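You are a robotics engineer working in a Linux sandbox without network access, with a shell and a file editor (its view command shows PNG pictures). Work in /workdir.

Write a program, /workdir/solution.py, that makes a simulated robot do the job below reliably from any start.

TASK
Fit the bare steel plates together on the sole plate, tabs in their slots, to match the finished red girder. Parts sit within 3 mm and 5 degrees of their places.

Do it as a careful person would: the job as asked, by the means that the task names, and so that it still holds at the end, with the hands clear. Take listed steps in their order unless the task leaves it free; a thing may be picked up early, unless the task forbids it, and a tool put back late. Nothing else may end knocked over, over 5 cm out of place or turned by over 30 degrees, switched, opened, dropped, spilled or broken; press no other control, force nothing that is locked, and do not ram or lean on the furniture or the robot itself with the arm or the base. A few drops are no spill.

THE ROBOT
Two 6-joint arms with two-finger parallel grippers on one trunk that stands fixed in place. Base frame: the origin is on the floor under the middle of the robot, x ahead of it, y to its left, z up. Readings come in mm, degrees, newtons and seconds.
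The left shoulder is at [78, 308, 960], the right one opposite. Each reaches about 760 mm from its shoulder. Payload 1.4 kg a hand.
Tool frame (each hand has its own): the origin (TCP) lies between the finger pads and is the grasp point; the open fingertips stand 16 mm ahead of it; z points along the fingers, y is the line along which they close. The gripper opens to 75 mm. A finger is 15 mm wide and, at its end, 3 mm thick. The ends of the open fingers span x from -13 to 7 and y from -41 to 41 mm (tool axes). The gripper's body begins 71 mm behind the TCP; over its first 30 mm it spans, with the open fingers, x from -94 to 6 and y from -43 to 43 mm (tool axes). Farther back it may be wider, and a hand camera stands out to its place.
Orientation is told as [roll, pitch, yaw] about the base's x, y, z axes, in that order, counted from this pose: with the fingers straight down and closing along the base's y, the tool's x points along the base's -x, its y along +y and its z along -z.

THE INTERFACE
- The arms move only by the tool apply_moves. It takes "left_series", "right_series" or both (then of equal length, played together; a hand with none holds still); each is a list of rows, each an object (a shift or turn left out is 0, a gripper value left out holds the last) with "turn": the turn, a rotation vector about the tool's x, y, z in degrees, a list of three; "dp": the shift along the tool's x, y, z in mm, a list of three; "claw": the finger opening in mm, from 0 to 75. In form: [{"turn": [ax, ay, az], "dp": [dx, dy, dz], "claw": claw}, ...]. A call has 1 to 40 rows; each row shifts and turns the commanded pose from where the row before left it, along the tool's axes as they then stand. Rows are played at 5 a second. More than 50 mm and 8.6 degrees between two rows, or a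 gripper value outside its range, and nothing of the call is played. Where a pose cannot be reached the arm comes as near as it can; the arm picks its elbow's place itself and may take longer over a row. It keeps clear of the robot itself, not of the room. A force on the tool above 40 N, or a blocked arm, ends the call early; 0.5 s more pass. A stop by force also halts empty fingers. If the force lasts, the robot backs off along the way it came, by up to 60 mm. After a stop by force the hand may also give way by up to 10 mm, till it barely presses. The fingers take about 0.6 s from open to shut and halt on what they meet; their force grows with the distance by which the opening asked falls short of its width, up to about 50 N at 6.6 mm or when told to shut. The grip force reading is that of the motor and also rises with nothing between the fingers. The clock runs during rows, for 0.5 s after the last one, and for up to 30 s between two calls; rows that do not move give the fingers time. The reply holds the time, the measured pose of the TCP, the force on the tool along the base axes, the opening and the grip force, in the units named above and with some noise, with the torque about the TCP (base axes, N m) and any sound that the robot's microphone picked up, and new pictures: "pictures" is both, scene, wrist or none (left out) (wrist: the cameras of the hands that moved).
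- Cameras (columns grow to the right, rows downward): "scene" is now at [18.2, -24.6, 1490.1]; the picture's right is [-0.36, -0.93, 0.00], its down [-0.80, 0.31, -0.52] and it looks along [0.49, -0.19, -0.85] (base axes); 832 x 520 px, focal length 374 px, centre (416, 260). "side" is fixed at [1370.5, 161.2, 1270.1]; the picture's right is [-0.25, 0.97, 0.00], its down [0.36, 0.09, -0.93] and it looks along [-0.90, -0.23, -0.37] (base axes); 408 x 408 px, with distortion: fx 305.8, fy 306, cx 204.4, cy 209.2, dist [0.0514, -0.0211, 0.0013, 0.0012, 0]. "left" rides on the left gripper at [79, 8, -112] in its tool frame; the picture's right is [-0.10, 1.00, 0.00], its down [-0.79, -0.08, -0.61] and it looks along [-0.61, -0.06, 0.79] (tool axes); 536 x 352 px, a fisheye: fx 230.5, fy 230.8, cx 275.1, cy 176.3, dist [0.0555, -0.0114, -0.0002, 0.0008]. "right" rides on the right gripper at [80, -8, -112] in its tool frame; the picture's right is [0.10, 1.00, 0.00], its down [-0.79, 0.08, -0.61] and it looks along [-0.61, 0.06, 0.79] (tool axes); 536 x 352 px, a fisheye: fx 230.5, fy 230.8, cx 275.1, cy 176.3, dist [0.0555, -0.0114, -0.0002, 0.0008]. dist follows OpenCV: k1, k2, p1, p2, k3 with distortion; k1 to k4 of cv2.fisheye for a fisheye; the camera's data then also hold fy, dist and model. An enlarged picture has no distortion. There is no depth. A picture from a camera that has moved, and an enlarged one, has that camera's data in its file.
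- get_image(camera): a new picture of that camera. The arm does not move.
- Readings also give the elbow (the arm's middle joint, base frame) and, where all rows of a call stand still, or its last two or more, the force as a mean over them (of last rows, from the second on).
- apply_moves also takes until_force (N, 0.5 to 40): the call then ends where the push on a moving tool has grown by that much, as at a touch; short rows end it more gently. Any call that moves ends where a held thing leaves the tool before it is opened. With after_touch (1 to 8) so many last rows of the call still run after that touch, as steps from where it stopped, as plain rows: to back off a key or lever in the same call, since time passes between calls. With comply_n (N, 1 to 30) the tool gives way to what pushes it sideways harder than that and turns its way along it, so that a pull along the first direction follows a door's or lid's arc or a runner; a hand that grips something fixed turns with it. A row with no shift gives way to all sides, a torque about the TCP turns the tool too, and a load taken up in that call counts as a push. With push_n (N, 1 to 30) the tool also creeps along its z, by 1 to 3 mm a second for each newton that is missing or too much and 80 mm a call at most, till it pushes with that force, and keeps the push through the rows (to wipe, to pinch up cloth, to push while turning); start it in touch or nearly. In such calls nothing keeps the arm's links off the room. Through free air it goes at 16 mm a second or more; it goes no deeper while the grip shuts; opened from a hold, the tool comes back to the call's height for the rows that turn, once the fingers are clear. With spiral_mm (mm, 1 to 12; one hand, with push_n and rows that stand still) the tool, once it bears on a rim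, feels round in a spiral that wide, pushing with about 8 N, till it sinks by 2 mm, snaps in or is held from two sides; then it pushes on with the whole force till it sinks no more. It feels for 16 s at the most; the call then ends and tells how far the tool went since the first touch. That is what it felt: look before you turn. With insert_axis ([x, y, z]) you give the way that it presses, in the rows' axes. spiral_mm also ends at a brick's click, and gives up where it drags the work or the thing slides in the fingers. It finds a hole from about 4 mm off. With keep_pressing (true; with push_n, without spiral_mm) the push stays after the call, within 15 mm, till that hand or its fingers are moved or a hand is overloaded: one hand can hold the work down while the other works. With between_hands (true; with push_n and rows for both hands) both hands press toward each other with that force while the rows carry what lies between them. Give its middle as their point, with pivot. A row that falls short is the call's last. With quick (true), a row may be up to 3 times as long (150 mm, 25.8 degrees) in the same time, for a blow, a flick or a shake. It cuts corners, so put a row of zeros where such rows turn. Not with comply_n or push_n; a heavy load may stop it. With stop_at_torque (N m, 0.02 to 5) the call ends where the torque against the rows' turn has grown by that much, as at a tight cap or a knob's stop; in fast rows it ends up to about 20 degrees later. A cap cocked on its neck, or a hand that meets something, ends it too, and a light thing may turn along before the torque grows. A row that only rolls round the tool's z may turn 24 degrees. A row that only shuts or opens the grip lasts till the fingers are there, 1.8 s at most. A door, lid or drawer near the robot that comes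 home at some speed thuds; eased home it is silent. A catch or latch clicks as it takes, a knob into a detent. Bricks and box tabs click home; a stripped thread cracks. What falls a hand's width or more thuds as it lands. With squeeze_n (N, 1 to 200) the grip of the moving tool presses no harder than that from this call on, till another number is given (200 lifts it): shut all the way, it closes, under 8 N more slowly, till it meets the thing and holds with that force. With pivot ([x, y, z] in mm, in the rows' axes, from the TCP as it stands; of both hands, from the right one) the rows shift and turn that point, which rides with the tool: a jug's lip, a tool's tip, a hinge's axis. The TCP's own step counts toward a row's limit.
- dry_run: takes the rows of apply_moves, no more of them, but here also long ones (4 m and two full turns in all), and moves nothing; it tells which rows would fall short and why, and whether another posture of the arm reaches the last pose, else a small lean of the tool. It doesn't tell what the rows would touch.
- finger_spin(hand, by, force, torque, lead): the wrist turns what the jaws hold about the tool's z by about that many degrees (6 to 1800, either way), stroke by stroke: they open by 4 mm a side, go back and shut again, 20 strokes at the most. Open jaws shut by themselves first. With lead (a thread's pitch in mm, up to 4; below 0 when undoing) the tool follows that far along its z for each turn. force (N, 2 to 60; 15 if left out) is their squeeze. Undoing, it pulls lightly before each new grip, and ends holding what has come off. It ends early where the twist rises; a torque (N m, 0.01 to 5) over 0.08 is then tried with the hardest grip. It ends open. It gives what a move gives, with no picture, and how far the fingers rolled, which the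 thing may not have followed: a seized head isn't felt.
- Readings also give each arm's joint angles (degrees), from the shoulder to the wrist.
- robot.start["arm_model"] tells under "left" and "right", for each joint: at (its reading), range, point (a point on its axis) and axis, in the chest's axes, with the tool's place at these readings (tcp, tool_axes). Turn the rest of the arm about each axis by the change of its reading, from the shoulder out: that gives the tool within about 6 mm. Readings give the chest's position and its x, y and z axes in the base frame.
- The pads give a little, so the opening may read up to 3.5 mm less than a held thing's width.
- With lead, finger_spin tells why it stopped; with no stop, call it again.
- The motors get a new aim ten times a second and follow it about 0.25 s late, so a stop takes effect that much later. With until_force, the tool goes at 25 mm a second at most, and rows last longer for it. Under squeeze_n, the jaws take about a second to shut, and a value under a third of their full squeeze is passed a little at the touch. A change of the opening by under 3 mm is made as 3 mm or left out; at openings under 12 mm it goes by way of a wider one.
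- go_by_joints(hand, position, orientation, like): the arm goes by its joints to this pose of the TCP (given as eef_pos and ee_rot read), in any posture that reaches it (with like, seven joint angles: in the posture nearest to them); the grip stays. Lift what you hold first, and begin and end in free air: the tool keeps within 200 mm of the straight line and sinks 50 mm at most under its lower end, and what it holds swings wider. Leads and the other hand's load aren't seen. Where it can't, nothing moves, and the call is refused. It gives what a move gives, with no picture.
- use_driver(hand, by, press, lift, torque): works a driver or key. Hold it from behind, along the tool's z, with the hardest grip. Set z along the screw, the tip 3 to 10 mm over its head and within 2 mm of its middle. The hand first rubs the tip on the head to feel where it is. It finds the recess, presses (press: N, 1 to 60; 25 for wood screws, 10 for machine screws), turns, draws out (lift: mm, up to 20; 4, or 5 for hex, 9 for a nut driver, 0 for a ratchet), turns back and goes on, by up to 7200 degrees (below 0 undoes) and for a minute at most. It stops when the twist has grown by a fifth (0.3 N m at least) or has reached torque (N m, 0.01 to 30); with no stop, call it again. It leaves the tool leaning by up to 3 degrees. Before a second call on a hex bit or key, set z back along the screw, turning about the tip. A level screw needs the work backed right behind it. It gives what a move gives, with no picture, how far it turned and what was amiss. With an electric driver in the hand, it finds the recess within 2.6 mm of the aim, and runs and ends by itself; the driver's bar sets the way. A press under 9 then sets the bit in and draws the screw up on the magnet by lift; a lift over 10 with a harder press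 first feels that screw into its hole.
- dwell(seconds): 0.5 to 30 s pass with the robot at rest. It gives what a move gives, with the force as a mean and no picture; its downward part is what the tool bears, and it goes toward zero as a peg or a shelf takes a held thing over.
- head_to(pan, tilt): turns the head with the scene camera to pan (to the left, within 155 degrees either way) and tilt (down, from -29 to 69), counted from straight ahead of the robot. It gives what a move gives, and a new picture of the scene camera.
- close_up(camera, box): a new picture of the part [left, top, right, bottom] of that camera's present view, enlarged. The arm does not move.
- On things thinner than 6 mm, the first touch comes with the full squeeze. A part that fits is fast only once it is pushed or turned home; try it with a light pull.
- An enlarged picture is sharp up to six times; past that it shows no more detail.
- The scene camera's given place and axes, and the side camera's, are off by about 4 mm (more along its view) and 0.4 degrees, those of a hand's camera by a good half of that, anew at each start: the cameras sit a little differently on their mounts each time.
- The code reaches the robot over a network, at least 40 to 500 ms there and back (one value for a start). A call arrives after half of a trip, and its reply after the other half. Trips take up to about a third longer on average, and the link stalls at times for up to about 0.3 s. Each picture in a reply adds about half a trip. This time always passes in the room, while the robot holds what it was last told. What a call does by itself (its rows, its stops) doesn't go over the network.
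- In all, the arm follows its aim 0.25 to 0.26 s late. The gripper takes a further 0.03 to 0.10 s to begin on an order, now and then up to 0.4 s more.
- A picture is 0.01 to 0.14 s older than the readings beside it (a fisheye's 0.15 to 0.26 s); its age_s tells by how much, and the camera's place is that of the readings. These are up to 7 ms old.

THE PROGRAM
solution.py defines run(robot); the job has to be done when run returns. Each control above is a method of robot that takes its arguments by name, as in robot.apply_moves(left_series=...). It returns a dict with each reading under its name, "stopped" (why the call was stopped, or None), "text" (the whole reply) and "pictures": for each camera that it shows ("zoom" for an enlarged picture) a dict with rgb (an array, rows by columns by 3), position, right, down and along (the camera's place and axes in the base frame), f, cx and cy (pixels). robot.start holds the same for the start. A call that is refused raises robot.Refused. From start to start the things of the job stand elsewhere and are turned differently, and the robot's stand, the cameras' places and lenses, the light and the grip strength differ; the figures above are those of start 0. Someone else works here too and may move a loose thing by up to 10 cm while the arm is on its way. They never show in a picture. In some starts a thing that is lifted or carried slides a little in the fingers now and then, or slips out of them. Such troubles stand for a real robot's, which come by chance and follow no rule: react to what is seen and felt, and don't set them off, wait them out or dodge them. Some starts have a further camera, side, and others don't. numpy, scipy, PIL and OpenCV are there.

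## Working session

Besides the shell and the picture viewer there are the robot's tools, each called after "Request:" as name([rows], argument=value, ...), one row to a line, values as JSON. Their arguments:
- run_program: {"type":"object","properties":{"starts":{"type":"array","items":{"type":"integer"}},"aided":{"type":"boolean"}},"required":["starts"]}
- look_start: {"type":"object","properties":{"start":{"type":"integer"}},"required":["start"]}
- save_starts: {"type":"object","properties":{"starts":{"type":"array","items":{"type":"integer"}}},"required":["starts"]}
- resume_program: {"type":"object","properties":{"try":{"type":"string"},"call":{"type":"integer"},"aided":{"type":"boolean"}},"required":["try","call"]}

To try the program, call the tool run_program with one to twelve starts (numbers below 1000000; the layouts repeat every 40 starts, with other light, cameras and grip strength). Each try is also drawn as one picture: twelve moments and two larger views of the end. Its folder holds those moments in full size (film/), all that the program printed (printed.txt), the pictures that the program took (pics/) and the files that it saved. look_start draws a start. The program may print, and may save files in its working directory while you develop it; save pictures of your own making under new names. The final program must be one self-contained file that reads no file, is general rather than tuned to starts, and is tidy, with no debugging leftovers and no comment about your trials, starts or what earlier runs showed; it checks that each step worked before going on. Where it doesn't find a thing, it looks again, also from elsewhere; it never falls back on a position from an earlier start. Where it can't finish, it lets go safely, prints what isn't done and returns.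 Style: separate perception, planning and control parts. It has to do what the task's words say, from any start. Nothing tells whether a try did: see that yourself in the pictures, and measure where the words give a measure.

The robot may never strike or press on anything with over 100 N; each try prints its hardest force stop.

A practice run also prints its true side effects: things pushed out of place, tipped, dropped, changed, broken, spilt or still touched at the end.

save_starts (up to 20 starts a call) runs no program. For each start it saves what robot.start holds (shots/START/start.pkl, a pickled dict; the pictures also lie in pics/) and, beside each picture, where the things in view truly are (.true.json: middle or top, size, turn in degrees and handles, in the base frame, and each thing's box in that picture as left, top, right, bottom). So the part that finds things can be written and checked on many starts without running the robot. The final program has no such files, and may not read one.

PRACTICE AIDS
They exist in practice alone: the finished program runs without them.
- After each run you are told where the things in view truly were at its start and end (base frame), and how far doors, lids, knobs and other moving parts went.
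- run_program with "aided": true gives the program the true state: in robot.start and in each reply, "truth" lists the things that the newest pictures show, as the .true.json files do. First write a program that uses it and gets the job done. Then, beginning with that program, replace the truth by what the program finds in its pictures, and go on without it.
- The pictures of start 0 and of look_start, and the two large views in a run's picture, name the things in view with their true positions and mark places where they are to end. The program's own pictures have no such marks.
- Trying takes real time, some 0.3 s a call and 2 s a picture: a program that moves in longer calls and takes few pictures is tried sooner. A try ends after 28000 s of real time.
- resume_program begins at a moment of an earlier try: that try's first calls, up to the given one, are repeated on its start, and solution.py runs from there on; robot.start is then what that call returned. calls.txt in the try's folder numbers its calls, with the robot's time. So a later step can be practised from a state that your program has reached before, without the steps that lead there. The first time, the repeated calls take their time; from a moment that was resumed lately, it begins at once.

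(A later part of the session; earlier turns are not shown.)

```bash
cd /workdir; wc -l src/*.py dev/*.py; cat src/00_head.py src/10_shapes.py
```

```text
    97 src/00_head.py
   210 src/10_shapes.py
   211 src/20_vision.py
    19 src/25_scene.py
    34 src/35_hand_eye.py
   110 src/40_kin.py
   240 src/50_plan.py
   136 src/60_arm.py
   147 src/70_work.py
    41 dev/base0.py
    87 dev/base1.py
    44 dev/base2.py
    19 dev/e1.py
    31 dev/e2.py
    28 dev/e3.py
     3 dev/e34.py
    18 dev/e4.py
    15 dev/e5.py
    30 dev/e6.py
    19 dev/e7.py
    19 dev/e8.py
    16 dev/f1.py
    11 dev/f2.py
    26 dev/f3.py
    13 dev/f4.py
    26 dev/f5.py
    18 dev/f6.py
    31 dev/f7.py
    22 dev/f8.py
    15 dev/f9.py
    13 dev/g1.py
    11 dev/g2.py
    16 dev/k1.py
    13 dev/k2.py
     7 dev/k3.py
    30 dev/lib.py
    12 dev/m1.py
    27 dev/m2.py
    45 dev/p1.py
    14 dev/p2.py
    16 dev/sh.py
    14 dev/t1.py
    19 dev/tab.py
    29 dev/u.py
  2002 total
"""Builds a tab-and-slot girder from loose steel plates with two soft arms.

Perception fits the edges of plate models to the pictures of the head and hand
cameras, planning chooses arms, grasps and paths, and control servoes each
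plate into its slots and checks the result.
"""
import functools
import itertools

import cv2
import numpy as np
from scipy import ndimage
from scipy.spatial import Delaunay
from scipy.spatial.transform import Rotation

# ---------------------------------------------------------------------------
# Geometry (millimetres and degrees; poses are 4 x 4 matrices)
# ---------------------------------------------------------------------------

UP = np.array([0.0, 0.0, 1.0])
FINGERS_DOWN = np.diag([-1.0, 1.0, -1.0, 1.0])


def unit(vector):
    return vector / np.maximum(np.linalg.norm(vector, axis=-1, keepdims=True), 1e-12)


def pose(position=(0, 0, 0), turn=(0, 0, 0)):
    """The pose with this position and rotation vector."""
    matrix = np.eye(4)
    matrix[:3, :3] = cv2.Rodrigues(np.radians(np.asarray(turn, float)))[0]
    matrix[:3, 3] = position
    return matrix


def poses(twists):
    """The poses for many rows of a position and a rotation vector."""
    matrices = np.tile(np.eye(4), (len(twists), 1, 1))
    matrices[:, :3, :3] = Rotation.from_rotvec(twists[:, 3:], degrees=True).as_matrix()
    matrices[:, :3, 3] = twists[:, :3]
    return matrices


def lattice(spans, steps):
    """All the rows whose entries run from minus their span to plus it, in these steps."""
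    counts = np.floor(np.divide(spans, steps) + 1e-6).astype(int)
    return (np.indices(2 * counts + 1).reshape(len(counts), -1).T - counts) * np.asarray(steps, float)


def level_pose(x, y, z, yaw=0.0):
    return pose((x, y, z), (0, 0, yaw))


def inverse(matrix):
    result = np.eye(4)
    result[:3, :3] = matrix[:3, :3].T
    result[:3, 3] = -matrix[:3, :3].T @ matrix[:3, 3]
    return result


def twist(matrix):
    """Position and rotation vector of a pose, as six numbers."""
    return np.r_[matrix[:3, 3], Rotation.from_matrix(matrix[:3, :3]).as_rotvec(degrees=True)]


def offset(origin, target):
    """Where target lies in the axes of origin, as a twist."""
    return twist(inverse(origin) @ target)


def apply(matrix, points):
    return np.asarray(points, float) @ matrix[:3, :3].T + matrix[:3, 3]


def yaw_of(matrix):
    return float(np.degrees(np.arctan2(matrix[1, 0], matrix[0, 0])))


def tilt_of(matrix):
    return float(np.degrees(np.arccos(np.clip(matrix[2, 2], -1, 1))))


def raised(matrix, height):
    return pose(UP * height) @ matrix


def between(start, end, share):
    """The pose that lies this share of the straight way from start to end."""
    result = start @ pose(turn=offset(start, end)[3:] * share)
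    result[:3, 3] += (end[:3, 3] - start[:3, 3]) * share
    return result


def wrapped(angle, period=360.0):
    return (angle + period / 2) % period - period / 2


# ---------------------------------------------------------------------------
# Models of the plates and their racks
# ---------------------------------------------------------------------------

GAUGE = 6.0
SLOT = 7.0
CHAMFER = 2.0
TAB_CHAMFER = 1.5
UPRIGHT = pose(turn=(90, 0, 0))


class Prism:
    """A counter-clockwise outline with holes, extruded along its frame's z."""

    CELL = 0.5
    RIM = 30.0

    def __init__(self, outline, holes, thickness, frame):
        self.loops = [np.array(outline, float)] + [np.array(hole, float)[::-1] for hole in holes]
        self.frame, self.half = frame, thickness / 2
        self.low = np.r_[self.loops[0].min(0), -self.half]
        self.high = np.r_[self.loops[0].max(0), self.half]
        self.is_box = len(outline) == 4 and not holes
        self.corner = self.low[:2] - self.RIM
        size = np.ceil((self.high[:2] + self.RIM - self.corner) / self.CELL).astype(int)
        across, along = np.meshgrid(*[self.corner[i] + (np.arange(size[i]) + 0.5) * self.CELL for i in (0, 1)],
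                                    indexing="ij")
        solid = np.zeros(size, bool)
        for loop in self.loops:
            for a, b in zip(loop, np.roll(loop, -1, 0)):
                if a[1] != b[1]:
                    crossing = a[0] + (along - a[1]) * (b[0] - a[0]) / (b[1] - a[1])
                    solid ^= ((a[1] > along) != (b[1] > along)) & (across < crossing)
        self.field = self.CELL * np.where(solid, 0.5 - ndimage.distance_transform_edt(solid),
                                          ndimage.distance_transform_edt(~solid) - 0.5)

    def outline_distance(self, points):
        exact = (points[..., :2] - self.corner) / self.CELL
        inside = np.clip(exact, 0, np.array(self.field.shape) - 1)
        cells = inside.astype(int)
        return self.field[cells[..., 0], cells[..., 1]] + self.CELL * np.linalg.norm(exact - inside, axis=-1)

    def distance(self, points):
        """Signed distance of points that are given in the prism's frame."""
        flat, deep = self.outline_distance(points), np.abs(points[..., 2]) - self.half
        return np.hypot(np.maximum(flat, 0), np.maximum(deep, 0)) + np.minimum(np.maximum(flat, deep), 0)

    def hides(self, eye, points, skin=0.2):
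        """Which of the points the prism hides from the eye, all in its frame."""
        rays = eye - points
        rays[np.abs(rays) < 1e-9] = 1e-9
        first, second = (self.low + skin - points) / rays, (self.high - skin - points) / rays
        enter = np.maximum(np.minimum(first, second).max(1), 0)
        leave = np.minimum(np.maximum(first, second).min(1), 1)
        hidden = enter < leave
        if not self.is_box and hidden.any():
            shares = np.linspace(enter[hidden], leave[hidden], 14).T
            probes = points[hidden, None] + shares[..., None] * rays[hidden, None]
            hidden[hidden] = (self.outline_distance(probes) < -0.3).any(1)
        return hidden

    def edges(self):
        """Yields each sharp edge: its ends, and the normal and span of both its faces."""
        depth = UP * self.half
        for loop in self.loops:
            corners = np.c_[loop, np.zeros(len(loop))]
            sides = np.roll(corners, -1, 0) - corners
            normals = unit(np.cross(sides, UP))
            for i, (corner, side, normal) in enumerate(zip(corners, sides, normals)):
                for sign in (1, -1):
                    yield (corner + sign * depth, corner + side + sign * depth,
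                           sign * UP, -8 * normal, normal, -2 * sign * depth)
                if normal @ normals[i - 1] < 0.8:
                    yield corner - depth, corner + depth, normal, side, normals[i - 1], -sides[i - 1]


class Shape:
    """A rigid set of prisms, with points a millimetre apart along their edges."""

    def __init__(self, name, *prisms):
        self.name, self.prisms = name, prisms
        points, vectors, order = [], [], []
        for prism in prisms:
            for start, end, *faces in prism.edges():
                count = max(1, int(np.linalg.norm(end - start) - 1))
                steps = np.arange(count) - (count - 1) / 2
                points.append(apply(prism.frame, (start + end) / 2 + steps[:, None] * unit(end - start)))
                vectors.append(np.tile(np.array([unit(end - start), *faces]) @ prism.frame[:3, :3].T, (count, 1, 1)))
                order.append(np.arange(count) - count // 2)
        self.points, self.order = np.concatenate(points), np.concatenate(order)
        vectors = np.concatenate(vectors)
        self.tangents, self.normals, self.spans = vectors[:, 0], vectors[:, 1::2], vectors[:, 2::2]
        self.low, self.high = self.points.min(0), self.points.max(0)
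        self.middle = (self.low + self.high) / 2
        self.outline = self.points[self.order % 8 == 0]

    def distance(self, points):
        return np.min([prism.distance(apply(inverse(prism.frame), points)) for prism in self.prisms], axis=0)


class Wire:
    """Bare lines that a camera sees from either side, to be fitted like a shape's edges."""

    prisms = ()

    def __init__(self, lines):
        pieces = [np.linspace(start, end, int(np.linalg.norm(end - start)) + 2)
                  for line in lines for start, end in zip(line, line[1:])]
        self.points = np.vstack([piece[1:-1] for piece in pieces])
        self.tangents = unit(np.vstack([piece[2:] - piece[1:-1] for piece in pieces]))
        self.order = np.arange(len(self.points))
        self.normals = np.tile([UP, -UP], (len(self.points), 1, 1))
        self.spans = 50 * (self.normals + 1)


def rectangle(x, y, length, width):
    return [(x + i * length / 2, y + j * width / 2) for i, j in ((-1, -1), (1, -1), (1, 1), (-1, 1))]


def circle(x, y, diameter):
    angles = np.radians(np.arange(0, 360, 22.5))
    return list(zip(x + diameter / 2 * np.cos(angles), y + diameter / 2 * np.sin(angles)))


def tab(x, width, root, tip):
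    """Corners of a chamfered tab, in counter-clockwise order."""
    way = np.sign(root - tip)
    flank = [(width / 2, root), (width / 2, tip + way * TAB_CHAMFER), (width / 2 - TAB_CHAMFER, tip)]
    return [(x - way * a, b) for a, b in flank] + [(x + way * a, b) for a, b in flank[::-1]]


def notch(x, mouth, end):
    """Corners of an open slot with a chamfered mouth, in counter-clockwise order."""
    way = np.sign(end - mouth)
    flank = [(SLOT / 2 + CHAMFER, mouth), (SLOT / 2, mouth + way * CHAMFER), (SLOT / 2, end)]
    return [(x - way * a, b) for a, b in flank] + [(x + way * a, b) for a, b in flank[::-1]]


def block(x, y, z, length, width, height, holes=()):
    return Prism(rectangle(0, 0, length, width), holes, height, pose((x, y, z + height / 2)))


def upright_plate(name, outline, holes=()):
    return Shape(name, Prism(outline, holes, GAUGE, UPRIGHT))


def rack(name, length, width, rail_places, rail_length):
    rails = [block(x, y + side * 8, 8, rail_length, 8, 20) for x, y in rail_places for side in (-1, 1)]
    return Shape(name, block(0, 0, 0, length, width, 8), *rails)


def fingertips(opening):
    """The outline of both fingertips in the tool frame, as the hand's camera sees it."""
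    rim = np.array([(6, 15, -30), (6, 11.5, -22), (6, 7.5, -12), (6, 5.9, -2), (6, 3, 14), (6, 0, 14),
                    (-4.7, 0, 14), (-14.5, 0.3, 6), (-22, 0.5, -2), (-42, 1.4, -30)]) + (0, opening / 2, 0)
    return Wire([rim, rim * (1, -1, 1)])


SOLE = Shape("sole plate", block(0, 0, 0, 260, 110, 10,
                                 [rectangle(x, 0, 25, SLOT) for x in (-85, 85)]
                                 + [rectangle(x, y, SLOT, 21) for x in (-114, 114) for y in (-28, 28)]))
FLANGE = Shape("flange plate", block(0, 0, 0, 219, 58, GAUGE,
                                     [rectangle(x, 0, 19, SLOT) for x in (-30, 30)]
                                     + [rectangle(x, y, SLOT, 13) for x in (-80, 80) for y in (-16, 16)]))
WEB = upright_plate("web", [(-110, 9), *tab(-85, 24, 9, 0), *tab(85, 24, 9, 0), (110, 9), (110, 73),
                            *notch(60, 73, 40.3), *tab(30, 18, 73, 78.4), *notch(0, 73, 40.3),
                            *tab(-30, 18, 73, 78.4), *notch(-60, 73, 40.3), (-110, 73)])
STIFFENER = upright_plate("stiffener", [(-50, 0), *notch(0, 0, 33), (50, 0), (50, 14),
                                        (28, 63.4), (-28, 63.4), (-50, 14)])
END_PLATE = upright_plate("end plate", [(-50, 9), *tab(-28, 20, 9, 0), *tab(28, 20, 9, 0), (50, 9), (50, 91),
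                                        (-50, 91)], [circle(x, z, 14) for x in (-30, 30) for z in (30.7, 69)])
CLEAT = upright_plate("cleat", [(-28, 5.4), *tab(-16, 12, 5.4, 0), *tab(16, 12, 5.4, 0), (28, 5.4), (28, 57.4),
                                *notch(0, 57.4, 24.5), (-28, 57.4)], [circle(x, 41.4, 11) for x in (-17, 17)])
GUSSET = upright_plate("gusset", [(-35, 0), *notch(20, 0, 21), (36, 0), (36, 46), (7, 46), (-35, 7.5)])

PLATE_RACK = rack("plate rack", 124, 250, [(0, y) for y in range(-100, 101, 50)], 90)
CLEAT_RACK = rack("cleat rack", 110, 200, [(0, y) for y in range(-75, 76, 50)], 70)
WEB_RACK = rack("web rack", 250, 56, [(-85, 0), (85, 0)], 50)
BEARER = Shape("bearer", block(0, 0, 0, 180, 76, 8), *[block(x, 0, 8, 15, 72, 14) for x in (-55, 55)])
SAMPLE = Shape("sample girder", block(0, 0, 0, 260, 110, 10), block(0, 0, 10, 234, 100, 82),
               block(0, 0, 92, 192, 58, 40))

NEWTONS = {WEB: 6.4, STIFFENER: 2.3, END_PLATE: 3.7, FLANGE: 5.6, CLEAT: 1.2, GUSSET: 1.1, SOLE: 21.3}
PLACES = ([(WEB, level_pose(0, 0, 1))]
          + [(STIFFENER, level_pose(x, 0, 10, 90)) for x in (0, -60, 60)]
          + [(FLANGE, level_pose(0, 0, 74))]
          + [(END_PLATE, level_pose(x, 0, 1, 90)) for x in (-114, 114)]
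          + [(CLEAT, level_pose(80, 0, 74.6, 90)), (GUSSET, level_pose(60, 0, 80))]
          + [(CLEAT, level_pose(-80, 0, 74.6, 90)), (GUSSET, level_pose(-60, 0, 80, 180))])


class Node:
    """A frame that hangs on a parent frame, with or without a shape."""

    def __init__(self, shape=None, local=None, parent=None):
        self.shape, self.parent = shape, parent
        self.local = np.eye(4) if local is None else local

    @property
    def world(self):
        return self.local if self.parent is None else self.parent.world @ self.local

    def hang_on(self, parent):
        self.local = self.world if parent is None else inverse(parent.world) @ self.world
        self.parent = parent

    def rides_on(self, other):
        return self is other or (self.parent is not None and self.parent.rides_on(other))
```

```bash
cd /workdir; cat src/20_vision.py src/25_scene.py src/35_hand_eye.py
```

```text
# ---------------------------------------------------------------------------
# Perception: fitting model edges to pictures
# ---------------------------------------------------------------------------

DIRECTIONS = 12


def edge_maps(image, spread):
    """For each of DIRECTIONS edge normals, how clear an edge lies near each pixel (0 to 1)."""
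    dx, dy = cv2.Scharr(image, -1, 1, 0, scale=1 / 32), cv2.Scharr(image, -1, 0, 1, scale=1 / 32)
    xx, xy, yy = (dx * dx).mean(2), (dx * dy).mean(2), (dy * dy).mean(2)
    strength = np.sqrt(xx + yy)
    ridge = np.maximum(strength - 0.8 * cv2.blur(strength, (7, 7)), 0)
    clarity = ridge ** 2 / (ridge ** 2 + 3.0)
    norm = np.hypot(xx - yy, 2 * xy) + 1e-6
    cos2, sin2 = (xx - yy) / norm, 2 * xy / norm
    disc = cv2.getStructuringElement(cv2.MORPH_ELLIPSE, (2 * spread + 1, 2 * spread + 1))
    maps = []
    for angle in np.arange(DIRECTIONS) * 2 * np.pi / DIRECTIONS:
        agreement = np.clip((cos2 * float(np.cos(angle)) + sin2 * float(np.sin(angle)) - 0.75) / 0.2, 0, 1)
        maps.append(cv2.blur(cv2.dilate(clarity * agreement, disc), (3, 3)))
    return np.array(maps)


def direction_bins(normals):
    return np.round(np.arctan2(normals[:, 1], normals[:, 0]) * DIRECTIONS / np.pi).astype(int) % DIRECTIONS


def camera_pose(picture):
    axes = np.array([picture["right"], picture["down"], picture["along"]], float).T
    return pose(picture["position"], Rotation.from_matrix(axes).as_rotvec(degrees=True))


class View:
    """A picture together with the frame of the camera that took it."""

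    def __init__(self, picture, camera):
        self.camera = camera
        self.image = cv2.GaussianBlur(np.asarray(picture["rgb"], np.float32), (0, 0), 0.7)
        self.size = np.array(self.image.shape[1::-1])
        self.focal = np.array([picture["f"], picture.get("fy", picture["f"])], float)
        self.centre = np.array([picture["cx"], picture["cy"]]) - 0.5
        self.fisheye = np.array(picture["dist"]) if picture.get("model") == "fisheye" else None
        self.usable = np.zeros(self.image.shape[:2], np.uint8)
        self.usable[3:-3, 3:-3] = 1
        if self.fisheye is not None:
            rows, columns = np.indices(self.usable.shape)
            self.usable[np.hypot(columns - self.centre[0], rows - self.centre[1]) > 0.47 * self.size[0]] = 0

    def pixels(self, points):
        """Projects points that are given in the camera's frame."""
        if self.fisheye is None:
            return points[..., :2] / np.maximum(points[..., 2:], 1e-3) * self.focal + self.centre
        radius = np.maximum(np.hypot(points[..., 0], points[..., 1]), 1e-9)
        angle = np.arctan2(radius, points[..., 2])
        bent = angle * np.polyval([*self.fisheye[::-1], 1], np.minimum(angle, 1.6) ** 2)
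        return points[..., :2] * (bent / radius)[..., None] * self.focal + self.centre

    def project(self, points):
        return self.pixels(apply(inverse(self.camera.world), points))

    def shows(self, pixels):
        cells = np.clip(np.round(pixels), 0, self.size - 1).astype(int)
        return self.usable[cells[..., 1], cells[..., 0]] > 0

    def mask_out(self, points):
        """Leaves out the part of the picture that the hull of these points covers."""
        pixels = np.clip(self.project(points), -1e4, 1e4).astype(np.int32)
        cv2.fillConvexPoly(self.usable, cv2.convexHull(pixels), 0)

    def colours(self, pixels):
        pixels = pixels.astype(np.float32)
        return cv2.remap(self.image, pixels[..., 0], pixels[..., 1], cv2.INTER_CUBIC, borderMode=cv2.BORDER_REPLICATE)


class Contour:
    """The edge points of one body that a view should show, and the picture's edges near them."""

    def __init__(self, view, body, blockers, spacing=4.0):
        self.view, self.body = view, body
        shape = body.shape
        relative = inverse(view.camera.world) @ body.world
        facing = np.einsum("nfk,nk->nf", shape.normals, inverse(relative)[:3, 3] - shape.points) > 0
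        index = np.flatnonzero(facing.any(1))
        pixels = view.pixels(apply(relative, shape.points[index]))
        along = view.pixels(apply(relative, shape.points[index] + shape.tangents[index])) - pixels
        stride = 2 ** np.clip(np.round(np.log2(spacing / (np.linalg.norm(along, axis=1) + 1e-6))), 0, 8)
        keep = view.shows(pixels) & (shape.order[index] % stride == 0) & (stride <= 8 * spacing)
        index, pixels, along = index[keep], pixels[keep], unit(along[keep])
        normals = np.c_[-along[:, 1], along[:, 0]]
        beyond = view.pixels(apply(relative, shape.points[index, None] + shape.spans[index])) - pixels[:, None]
        sliver = (facing[index] & (np.abs(np.einsum("nfk,nk->nf", beyond, normals)) < 2.0)).any(1)
        keep = ~(sliver & facing[index].all(1))
        points = apply(body.world, shape.points[index])
        for blocker in blockers:
            for prism in blocker.shape.prisms:
                into = inverse(blocker.world @ prism.frame)
                keep[keep] = ~prism.hides(apply(into, view.camera.world[:3, 3]), apply(into, points[keep]))
        self.points, self.normals = shape.points[index[keep]], normals[keep]
        self.trust = np.where(sliver[keep], 0.4, 1.0)
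        self.levels = self.merits = None

    def pixels(self):
        return self.view.project(apply(self.body.world, self.points))

    def find_edges(self, reach):
        """Notes the clearest edges of the picture within reach pixels across each point."""
        steps = np.arange(-reach - 1.5, reach + 1.75, 0.5)
        pixels = self.pixels()
        line = pixels[:, None] + steps[:, None] * self.normals[:, None]
        aside = self.normals[:, None, ::-1] * (1.3, -1.3)
        profile = sum(self.view.colours(line + side * aside) for side in (-1, 0, 1)) / 3
        slope = np.sqrt(((profile[:, 3:] - profile[:, :-3]) ** 2).mean(2)) / 1.5
        before, here, after = slope[:, :-2], slope[:, 1:-1], slope[:, 2:]
        peaks = np.where((here > before) & (here >= after) & (here > 1.8), here, 0)
        shift = (steps[1:-4] + 0.75) + 0.25 * (after - before) / np.maximum(2 * here - before - after, 1e-3)
        best = np.argsort(-peaks, axis=1)[:, :4]
        strength = np.take_along_axis(peaks, best, 1)
        self.levels = (pixels * self.normals).sum(1)[:, None] + np.take_along_axis(shift * (peaks > 0), best, 1)
        self.merits = strength ** 2 / (strength ** 2 + 12.0)

    def match(self, tolerance):
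        """Each point's distance to its likeliest edge in pixels, and how well the two agree (0 to 1)."""
        gaps = self.levels - (self.pixels() * self.normals).sum(1)[:, None]
        agreement = self.merits / (1 + (gaps / tolerance) ** 2) ** 2
        best = agreement.argmax(1)[:, None]
        return np.take_along_axis(gaps, best, 1)[:, 0], np.take_along_axis(agreement, best, 1)[:, 0]

    def jacobian(self, nodes):
        """How each point moves across its edge as each of the nodes shifts and turns."""
        points = apply(self.body.world, self.points)
        nudged = self.view.project(points[:, None] + 0.01 * np.eye(3)) - self.view.project(points)[:, None]
        slope = np.einsum("nak,nk->na", nudged, self.normals) / 0.01
        columns = []
        for node in nodes:
            sign = int(self.body.rides_on(node)) - int(self.view.camera.rides_on(node))
            local = sign * slope @ node.world[:3, :3]
            columns += [local, np.radians(np.cross(apply(inverse(node.world), points), local))]
        return np.hstack(columns)


def contours_of(views, bodies, blockers, spacing=4.0):
    found = [Contour(view, body, blockers, spacing) for view in views for body in bodies]
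    return [contour for contour in found if len(contour.points)]


def search(view, bodies, blockers, node, moves, spread=2):
    """Tries the moves (poses) on a frame, and makes the one that lays the bodies' edges best on the picture's."""
    contours = contours_of([view], bodies, blockers, spacing=6)
    if not contours:
        return
    points = np.vstack([apply(inverse(node.world) @ contour.body.world, contour.points) for contour in contours])
    bins = direction_bins(np.vstack([contour.normals for contour in contours]))
    stride = len(points) // 400 + 1
    points, bins = points[::stride].astype(np.float32), bins[::stride]
    into = inverse(view.camera.world) @ node.world @ (np.linalg.inv(moves) if view.camera.rides_on(node) else moves)
    maps = edge_maps(view.image, spread)
    maps[:, view.usable == 0] = maps.mean()
    scores = []
    for batch in np.array_split(into.astype(np.float32), len(into) // 500 + 1):
        pixels = view.pixels(points @ np.swapaxes(batch[:, :3, :3], 1, 2) + batch[:, None, :3, 3])
        cells = np.clip(np.round(pixels), 0, view.size - 1).astype(int)
        scores.append(maps[bins, cells[..., 1], cells[..., 0]].mean(1))
    node.local = node.local @ moves[np.argmax(np.concatenate(scores))]


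class Fit:
    """Moves frames until the bodies' edges lie on those of the pictures.

    doubts maps each frame that may move to the standard deviations of its six
    coordinates; they count from expected, or else from where the frame is now.
    """

    def __init__(self, views, bodies, blockers, doubts, reaches=(8, 4, 2), expected=None):
        self.nodes = list(doubts)
        self.expected = [(expected or {}).get(node, node.local) for node in self.nodes]
        self.stiffness = np.array([doubts[node] for node in self.nodes], float).ravel() ** -2
        self.information = np.diag(self.stiffness)
        for stage, reach in enumerate(reaches):
            if stage in (0, len(reaches) - 1):
                self.contours = contours_of(views, bodies, blockers)
            for contour in self.contours:
                contour.find_edges(reach + 1)
            if self.nodes and self.contours:
                jacobian = np.vstack([contour.jacobian(self.nodes) for contour in self.contours])
                for share in (0.9, 0.8, 0.7, 0.6, 0.5):
                    self.improve(jacobian, reach * share)

    def improve(self, jacobian, tolerance):
        gaps, weights = np.hstack([contour.match(tolerance) for contour in self.contours])
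        weights = weights * np.hstack([contour.trust for contour in self.contours]) / tolerance ** 2
        strain = np.hstack([offset(node.local, start) for node, start in zip(self.nodes, self.expected)])
        self.information = jacobian.T @ (jacobian * weights[:, None]) + np.diag(self.stiffness)
        step = np.linalg.solve(self.information, jacobian.T @ (weights * gaps) + self.stiffness * strain)
        for node, move in zip(self.nodes, step.reshape(-1, 6)):
            node.local = node.local @ pose(move[:3], move[3:])

    def support(self, *bodies):
        """The share of the bodies' edge points (of all, if none is named) that lie on an edge."""
        chosen = [contour for contour in self.contours if not bodies or contour.body in bodies]
        hits = sum(float((contour.match(1.6)[1] * contour.trust).sum()) for contour in chosen)
        return hits / (sum(float(contour.trust.sum()) for contour in chosen) + 3.0)

    def count(self, body):
        return sum(len(contour.points) for contour in self.contours if contour.body is body)

    def doubt(self, node):
        first = 6 * self.nodes.index(node)
        return np.sqrt(np.diag(np.linalg.inv(self.information))[first:first + 6])


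class Scene:
    """What is known of the bench: the sole plate, the fixtures and the loose plates."""

    def __init__(self, sole, fixtures, plates):
        self.sole, self.fixtures, self.plates = sole, fixtures, plates

    @property
    def bench_height(self):
        return self.sole.local[2, 3]

    def bodies(self, *left_out):
        return [body for body in (self.sole, *self.fixtures, *self.plates) if body not in left_out]

    def landmarks(self, support=None):
        """A support with all that stands on it, or else all that is on the bench."""
        supports = [support] if support else [self.sole, *(body for body in self.fixtures if body.shape is not SAMPLE)]
        return [body for body in self.bodies() if any(body.rides_on(support) for support in supports)]


# ---------------------------------------------------------------------------
# Perception: the hand cameras
# ---------------------------------------------------------------------------

FINGER_BOX = [185, 70, 365, 250]


def calibrate_mount(view, opening):
    """Shifts a hand camera on its mount until the fingertips are where it sees them."""
    fingers = [Node(fingertips(opening), parent=view.camera.parent)]
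    given = view.camera.local
    search(view, fingers, [], view.camera, poses(lattice((6, 7, 7, 0, 0, 0), 1)), spread=3)
    fit = Fit([view], fingers, [], {view.camera: (3, 3, 3, 0.05, 0.05, 0.2)}, (8, 5, 3, 2), {view.camera: given})
    return fit.support()


def mask_fingers(view, opening):
    tool, half = view.camera.parent.world, opening / 2
    for side in (1, -1):
        for corners in ([(7, -1, 16), (7, 4.5, 16), (-26, -1, 0), (7, 9.5, -12)],
                        [(-26, -1, 0), (7, 9.5, -12), (-94, -2, -50), (7, 30, -46), (7, 30, -70), (7, -2, -70)]):
            view.mask_out(apply(tool, (np.array(corners) + (0, half, 0)) * (1, side, 1)))
    view.mask_out(apply(tool, [(6, y, z) for y in (-50, 50) for z in (-62, -140)]))


def locate_hand(view, landmarks, bodies, swing):
    """Moves the hand's frame to where its camera sees the landmarks from, searching so many degrees around."""
    hand, mount = view.camera.parent, view.camera.local
    if swing:
        turns = poses(lattice((0, 0, 0, swing, swing, swing), (1, 1, 1, 0.7, 0.7, 1.4)))
        search(view, [body for body in bodies if not body.rides_on(hand)], bodies, hand, mount @ turns @ inverse(mount))
    return Fit([view], landmarks, bodies, {hand: (8, 8, 8, 3, 3, 3)}, (6, 4, 3, 2))
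```

```bash
cd /workdir; cat src/40_kin.py src/50_plan.py
```

```text
# ---------------------------------------------------------------------------
# Planning: kinematics
# ---------------------------------------------------------------------------

MOVING_JOINTS = [0, 1, 3, 4, 5, 6]


class Kinematics:
    """One arm: a base turn, three parallel joints, a wrist swing and a roll."""

    def __init__(self, start, side):
        model = start["arm_model"][side]
        chest = np.eye(4)
        chest[:3, :3], chest[:3, 3] = np.array(start["chest axes"]).T, start["chest position"]
        self.at = np.array(model["at"], float)[MOVING_JOINTS]
        self.limits = np.array(model["range"], float)[MOVING_JOINTS]
        self.points = apply(chest, np.array(model["point"])[MOVING_JOINTS])
        self.axes = unit(np.array(model["axis"])[MOVING_JOINTS] @ chest[:3, :3].T)
        turn = Rotation.from_matrix(np.array(model["tool_axes"]).T).as_rotvec(degrees=True)
        self.tool = chest @ pose(model["tcp"], turn)
        wrist = self.points[5] + self.axes[5] * ((self.points[4] - self.points[5]) @ self.axes[5])
        self.wrist = apply(inverse(self.tool), wrist)
        self.base = np.r_[self.points[0, :2], self.points[1, 2]]
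        self.shoulder = np.linalg.norm(self.points[1] - self.base)
        self.upper, self.fore, self.link = np.linalg.norm(np.diff([*self.points[1:4], wrist], axis=0), axis=1)
        swing_axis = np.cross(wrist - self.points[3], self.axes[1])
        self.signs = np.sign([self.axes[0, 2], 1, 1, 1, self.axes[4] @ swing_axis, self.axes[5] @ self.tool[:3, 2]])
        self.zero = self.at - self.signs * self.angles(self.tool)[0]
        self.limits[2, 0] = self.zero[2] + 8

    def angles(self, tools):
        """Geometric joint angles with the elbow up, and the reach that is left in millimetres."""
        ahead = tools[..., :3, 2]
        wrist = tools[..., :3, 3] + tools[..., :3, :3] @ self.wrist - self.base
        radial = unit(wrist * (1, 1, 0))
        normal = np.cross(UP, radial)
        swing = (ahead * normal).sum(-1)
        link = unit(ahead - swing[..., None] * normal)
        target = wrist - self.link * link
        out, up = (target * radial).sum(-1) - self.shoulder, target[..., 2]
        span = np.hypot(out, up)
        bend = np.arccos(np.clip((span ** 2 - self.upper ** 2 - self.fore ** 2) / (2 * self.upper * self.fore), -1, 1))
        lean = np.arctan2(out, up) - np.arctan2(self.fore * np.sin(bend), self.upper + self.fore * np.cos(bend))
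        pitch = np.pi - np.arctan2((link * radial).sum(-1), -link[..., 2]) - lean - bend
        back = np.cross(normal, link)
        roll = np.arctan2(-(back * tools[..., :3, 1]).sum(-1), (back * tools[..., :3, 0]).sum(-1))
        angles = [np.arctan2(radial[..., 1], radial[..., 0]), lean, bend, pitch, np.arcsin(np.clip(swing, -1, 1)), roll]
        return np.degrees(np.stack(angles, -1)), self.upper + self.fore - span

    def joints(self, tools):
        return self.zero + self.signs * self.angles(tools)[0]

    def slack(self, tools, offsets=0.0):
        """Roughly how many millimetres the tool could still move before the arm is straight or at a limit."""
        angles, spare = self.angles(tools)
        joints = self.zero + self.signs * angles - offsets
        room = np.minimum(joints - self.limits[:, 0], self.limits[:, 1] - joints)
        return np.minimum((room * (3, 3, 1.5, 2.5, 2, 2)).min(-1), spare)

    def forward(self, joints):
        """The tool's pose, and its twist in tool axes for a degree of each joint."""
        moved, lines = np.eye(4), []
        for point, axis, angle in zip(self.points, self.axes, joints - self.at):
            lines.append((apply(moved, point), moved[:3, :3] @ axis))
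            moved = moved @ pose(point, axis * angle) @ pose(-point)
        tool = moved @ self.tool
        columns = [np.r_[np.radians(np.cross(axis, tool[:3, 3] - point)) @ tool[:3, :3], axis @ tool[:3, :3]]
                   for point, axis in lines]
        return tool, np.array(columns).T


class Calibration:
    """A Kalman filter for where the tool truly is at given joint readings.

    Its state is an offset for each joint, a shift of the arm's base and a twist of the tool.
    """

    SPREAD = np.array([1.5, 1.5, 1.5, 2.5, 2.5, 2.5, 6, 6, 6, 1.5, 1.5, 1.5, 0.4, 0.4, 0.4])
    NOISE = np.diag([0.1, 0.1, 0.1, 0.02, 0.02, 0.02]) ** 2

    def __init__(self, kinematics):
        self.kinematics = kinematics
        self.state, self.covariance = np.zeros(len(self.SPREAD)), np.diag(self.SPREAD ** 2)
        self.last_joints = np.zeros(6)

    def ideal(self, tools):
        return pose(-self.state[6:9]) @ tools @ inverse(pose(self.state[9:12], self.state[12:]))

    def joints(self, tools):
        return self.kinematics.joints(self.ideal(tools)) - self.state[:6]

    def slack(self, tools):
        return self.kinematics.slack(self.ideal(tools), self.state[:6])

    def tool(self, joints):
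        ideal = self.kinematics.forward(joints + self.state[:6])[0]
        return pose(self.state[6:9]) @ ideal @ pose(self.state[9:12], self.state[12:])

    def learn(self, joints, seen):
        travel = min(np.linalg.norm(joints - self.last_joints) / 60, 1)
        self.covariance += np.diag((self.SPREAD * (0.06 + 0.15 * travel)) ** 2)
        tool, jacobian = self.kinematics.forward(joints + self.state[:6])
        design = np.hstack([jacobian, np.vstack([tool[:3, :3].T, np.zeros((3, 3))]), np.eye(6)])
        gain = self.covariance @ design.T @ np.linalg.inv(design @ self.covariance @ design.T + self.NOISE)
        for _ in range(2):
            self.state += gain @ offset(self.tool(joints), seen)
        self.covariance -= gain @ design @ self.covariance
        self.last_joints = joints


# ---------------------------------------------------------------------------
# Planning: clearance and routes
# ---------------------------------------------------------------------------

FINGER_HEIGHTS = [-71, -52, -44, -28, -10, 0, 16]
FINGER_BACK = [-94, -94, -72, -42, -29, -22, -5]
FINGER_THICKNESS = [25, 25, 25, 15, 7.5, 6, 3]


def hand_spheres(opening, load=None):
    """Spheres (x, y, z, radius) in the tool frame that outline the fingers, the body, the camera and a load."""
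    spheres = []
    for z in (16, 12, 8, 4, 0, -5, -10, -16, -22, -28, -36, -44, -52, -62):
        back, thickness = np.interp(z, FINGER_HEIGHTS, FINGER_BACK), np.interp(z, FINGER_HEIGHTS, FINGER_THICKNESS)
        spheres += [(x, side * (opening / 2 + depth), z, 0 if z > -30 else 2) for side in (-1, 1)
                    for depth in (0, thickness) for x in np.linspace(back, 6, min(9, int(3 - back / 7)))]
    spheres += [(x, y, -86, 17) for x in np.linspace(-80, -8, 5) for y in np.linspace(-29, 29, 4)]
    spheres += [(-44, 0, z, 40) for z in (-125, -160, -195)]
    spheres += [(x, 0, -115, radius) for x, radius in ((15, 18), (45, 18), (84, 27))]
    if load:
        spheres += [(*point, 0) for point in apply(load.local, load.shape.outline)]
    return np.array(spheres, float)


def gaps(points, bodies, reach=70.0):
    """Each point's distance from the nearest of the bodies, up to reach."""
    result = np.full(points.shape[:-1], reach)
    for body in bodies:
        local = apply(inverse(body.world), points)
        near = ((local > body.shape.low - reach) & (local < body.shape.high + reach)).all(-1)
        if near.any():
            result[near] = np.minimum(result[near], body.shape.distance(local[near]))
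    return result


def clearance(tools, spheres, bodies, floor=-np.inf):
    """For each pose, the smallest gap between the spheres that ride on it and the bodies or the floor."""
    tools = np.asarray(tools)
    centres = spheres[:, :3] @ np.swapaxes(tools[..., :3, :3], -1, -2) + tools[..., None, :3, 3]
    return (np.minimum(gaps(centres, bodies), centres[..., 2] - floor) - spheres[:, 3]).min(-1)


def travel(start, end):
    """The length of a move, with a degree counted as four millimetres."""
    return float(np.linalg.norm(offset(start, end) * (1, 1, 1, 4, 4, 4)))


def drawn_back(calibration, tool, height, distance):
    """The pose that is so much higher than the tool and so much nearer to the arm's base."""
    return pose(UP * height + distance * unit((calibration.kinematics.base - tool[:3, 3]) * (1, 1, 0))) @ tool


def above(calibration, tool, height):
    """A pose at this height over the tool, as nearly plumb as the arm's reach allows."""
    candidates = np.array([drawn_back(calibration, tool, height, distance) for distance in range(0, 90, 6)])
    return candidates[np.argmax(np.minimum(calibration.slack(candidates), 8))]


def plan_route(calibration, start, goal, spheres, bodies, floor):
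    """Joint readings whose straight connections lead from start to goal with the most room."""
    def stations(tool):
        backs = [drawn_back(calibration, tool, height, distance) for height, distance
                 in ((0, 0), (30, 0), (70, 10), (25, 50), (60, 60), (110, 60), (110, 130), (160, 150))]
        return [calibration.joints(back) for back in backs if back is backs[0] or calibration.slack(back) > 5]

    def cost(first, second):
        length = travel(calibration.tool(first), calibration.tool(second))
        tools = [calibration.tool(joints) for joints in np.linspace(first, second, int(length / 18) + 3)[1:-1]]
        room = clearance(tools, spheres, bodies, floor)
        return length * np.mean(1 + (np.maximum(30 - room, 0) / 8) ** 3 + 500 * (room < 2))

    exits, entries = stations(start), stations(goal)
    exits = [(cost(exits[0], joints), joints) for joints in exits]
    entries = [(cost(joints, entries[0]), joints) for joints in entries]
    best_cost, best = np.inf, None
    for (leaving, first), (arriving, second) in itertools.product(exits[::-1], entries[::-1]):
        if leaving + arriving + travel(calibration.tool(first), calibration.tool(second)) < best_cost:
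            total = leaving + arriving + cost(first, second)
            if total < best_cost:
                best_cost, best = total, [first, second, entries[0][1]]
    return best


# ---------------------------------------------------------------------------
# Planning: grasps, and which arm carries which plate
# ---------------------------------------------------------------------------

HALF_TURN = level_pose(0, 0, 0, 180)
IMPOSSIBLE = 1000.0
REGRASP_COST = 10.0
RACK_LIFT = 28.0
PLUMB_LIFT = {WEB: 18, STIFFENER: 70, FLANGE: 15, END_PLATE: 40, CLEAT: 15, GUSSET: 24}


class Grasp:
    """A pose of the tool in a plate's frame, with the width that it grips and how far it opens for that."""

    def __init__(self, tool, width, opening, cost=0.0):
        self.tool, self.width, self.opening, self.cost = tool, width, opening, cost


def fingertips_at(point, yaw, tilt):
    """The tool pose with the fingertips at the point, the camera facing yaw and the fingers tilted that way."""
    return level_pose(*point, yaw) @ pose(turn=(0, -tilt, 0)) @ FINGERS_DOWN @ pose((0, 0, -16))


def face_grasps(shape):
    """Pinches of an upright plate by its faces."""
    pad = np.array([(x, 0, z) for z in range(15, -4, -2) for x in range(5, -14, -2)
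                    if x >= np.interp(z, FINGER_HEIGHTS, FINGER_BACK)])
    plate = shape.prisms[0]
    for yaw, tilt, x in itertools.product((0, 180), range(0, 61, 10), range(-41, 42, 2)):
        tool = fingertips_at((x, 0, max(shape.high[2] - 23, 25 + tilt / 10)), yaw, tilt)
        touch = apply(tool, pad)
        touch = touch[plate.outline_distance(apply(inverse(plate.frame), touch)) < 0]
        cover = len(touch) / len(pad)
        if cover > 0.25:
            moment = NEWTONS[shape] * abs(touch[:, 0].mean() - shape.middle[0])
            yield Grasp(tool, GAUGE, 28, 4 * (1 - cover) ** 2 + moment / 100 + ((tilt - 20) / 25) ** 2)


def notch_grasps():
    """Pinches of the web by a tooth, with the fingers in two of its notches."""
    for x, side, tilt in itertools.product((-30, 30), (-1, 1), (20, 30, 40)):
        yield Grasp(fingertips_at((x, 2 * side, 60), 90 * side, tilt), 53, 56, 3 + ((tilt - 25) / 25) ** 2)


def edge_grasps():
    """Pinches of the flange across its width."""
    for x, yaw, tilt in itertools.product(range(-44, 45, 4), (0, 180), range(0, 51, 10)):
        yield Grasp(fingertips_at((x, 0, -6), yaw, tilt), 58, 75, abs(x) / 20 + ((tilt - 10) / 25) ** 2)


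@functools.cache
def grasps_of(shape):
    if shape is FLANGE:
        return list(edge_grasps())
    return list(face_grasps(shape)) + (list(notch_grasps()) if shape is WEB else [])


def equivalents(shape, place):
    """The poses in which a plate of this shape fills the place."""
    return [place] if shape is GUSSET else [place, place @ HALF_TURN]


def reach_costs(calibration, tools, lift):
    slack = np.minimum(calibration.slack(tools), calibration.slack(raised(tools, lift)))
    return np.where(slack < 4, IMPOSSIBLE, (np.maximum(24 - slack, 0) / 8) ** 2)


def crowding_costs(shape, place, bodies, floor):
    """For each grasp of a plate at this place, a cost for how near the open hand comes to other things."""
    grasps = grasps_of(shape)
    room = np.zeros(len(grasps))
    for width, opening in {(grasp.width, grasp.opening) for grasp in grasps}:
        index = [i for i, grasp in enumerate(grasps) if grasp.opening == opening]
        shut = hand_spheres(width)
        spheres = np.vstack([hand_spheres(opening), shut[shut[:, 2] > 5]])
        room[index] = clearance([place @ grasps[i].tool for i in index], spheres, bodies, floor)
    return np.where(room < 2.4, IMPOSSIBLE, (np.maximum(8 - room, 0) / 3.5) ** 2)


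class Transfer:
    """One carry: an arm takes a plate by a grasp to a pose on a support, or on the bench if that is None."""

    def __init__(self, plate, side, grasp, support, place):
        self.plate, self.side, self.grasp = plate, side, grasp
        self.target = Node(local=place, parent=support)


class TransferPlanner:
    """Chooses plates, arms and grasps that work both where a plate is and where it has to go."""

    def __init__(self, scene, calibrations):
        self.scene, self.calibrations = scene, calibrations

    def costs(self, plate, place, lift):
        """For each arm, the cost of each grasp of the plate when it stands at this world pose."""
        tools = place @ np.array([grasp.tool for grasp in grasps_of(plate.shape)])
        crowding = crowding_costs(plate.shape, place, self.scene.bodies(plate), self.scene.bench_height)
        return np.array([reach_costs(calibration, tools, lift) + crowding for calibration in self.calibrations.values()])

    def pick_costs(self, plate):
        return self.costs(plate, plate.world, RACK_LIFT) + [grasp.cost for grasp in grasps_of(plate.shape)]

    def place_costs(self, plate, place):
        return np.array([self.costs(plate, self.scene.sole.world @ variant, PLUMB_LIFT[plate.shape])
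                         for variant in equivalents(plate.shape, place)])

    def transfer(self, plate, costs, support, places):
        """The cheapest entry of costs, which are indexed by place, arm and grasp."""
        place, arm, grasp = np.unravel_index(costs.argmin(), costs.shape)
        return Transfer(plate, list(self.calibrations)[arm], grasps_of(plate.shape)[grasp], support, places[place])

    def next_transfer(self, plates, places):
        """The carry that best serves the first of the places, when these like plates have to fill them all."""
        picks = [self.pick_costs(plate) for plate in plates]
        drops = [self.place_costs(plates[0], place) for place in places]
        table = [[min((pick + drop).min(), pick.min() + drop.min() + REGRASP_COST) for pick in picks] for drop in drops]
        order = min(itertools.permutations(range(len(plates))),
                    key=lambda order: sum(row[i] for row, i in zip(table, order)))
        plate, pick, drop = plates[order[0]], picks[order[0]], drops[0]
        if table[0][order[0]] >= IMPOSSIBLE:
            return None
        direct = (pick + drop).min()
        stopover = self.stopover(plate, pick, drop.min(0), direct) if direct > table[0][order[0]] else None
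        if stopover or direct >= IMPOSSIBLE:
            return stopover
        return self.transfer(plate, pick + drop, self.scene.sole, equivalents(plate.shape, places[0]))

    def free_spots(self, plate):
        """Poses on the bench, among the fixtures, where the plate can stand on its edge with room around it."""
        bodies = self.scene.bodies(plate)
        hull = Delaunay(np.vstack([apply(body.world, body.shape.outline[::5])[:, :2] for body in bodies]))
        twists = lattice((400, 600, 0, 0, 0, 180), (30, 30, 1, 1, 1, 30)) + (400, 0, self.scene.bench_height, 0, 0, 0)
        spots = poses(twists[(hull.find_simplex(twists[:, :2]) >= 0) & (gaps(twists[:, :3], bodies) > 25)])
        ends = np.array([(plate.shape.low[0], 0, 8, 0), (plate.shape.high[0], 0, 8, 0)])
        return spots[clearance(spots, ends, bodies) > 20]

    def stopover(self, plate, pick, drop, to_beat):
        """A carry to a spot on the bench where the plate can be taken by a grasp that suits its place."""
        spots = self.free_spots(plate)
        tools = np.array([grasp.tool for grasp in grasps_of(plate.shape)])
        drop = drop + [grasp.cost for grasp in grasps_of(plate.shape)]
        estimate = np.linalg.norm(spots[:, :3, 3] - self.scene.sole.world[:3, 3], axis=1) / 300
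        for costs in (pick, drop):
            by_arm = []
            for row, calibration in zip(costs, self.calibrations.values()):
                few = np.argsort(row)[:60:2]
                by_arm.append((row[few] + reach_costs(calibration, spots[:, None] @ tools[few], RACK_LIFT)).min(1))
            estimate += np.min(by_arm, axis=0)
        best = None
        for spot in spots[np.argsort(estimate)[:24:2]]:
            there = self.costs(plate, spot, RACK_LIFT)
            total = (pick + there).min() + (drop + there).min() + REGRASP_COST
            if total < min(to_beat, IMPOSSIBLE):
                to_beat, best = total, self.transfer(plate, (pick + there)[None], None, [spot])
        return best
```

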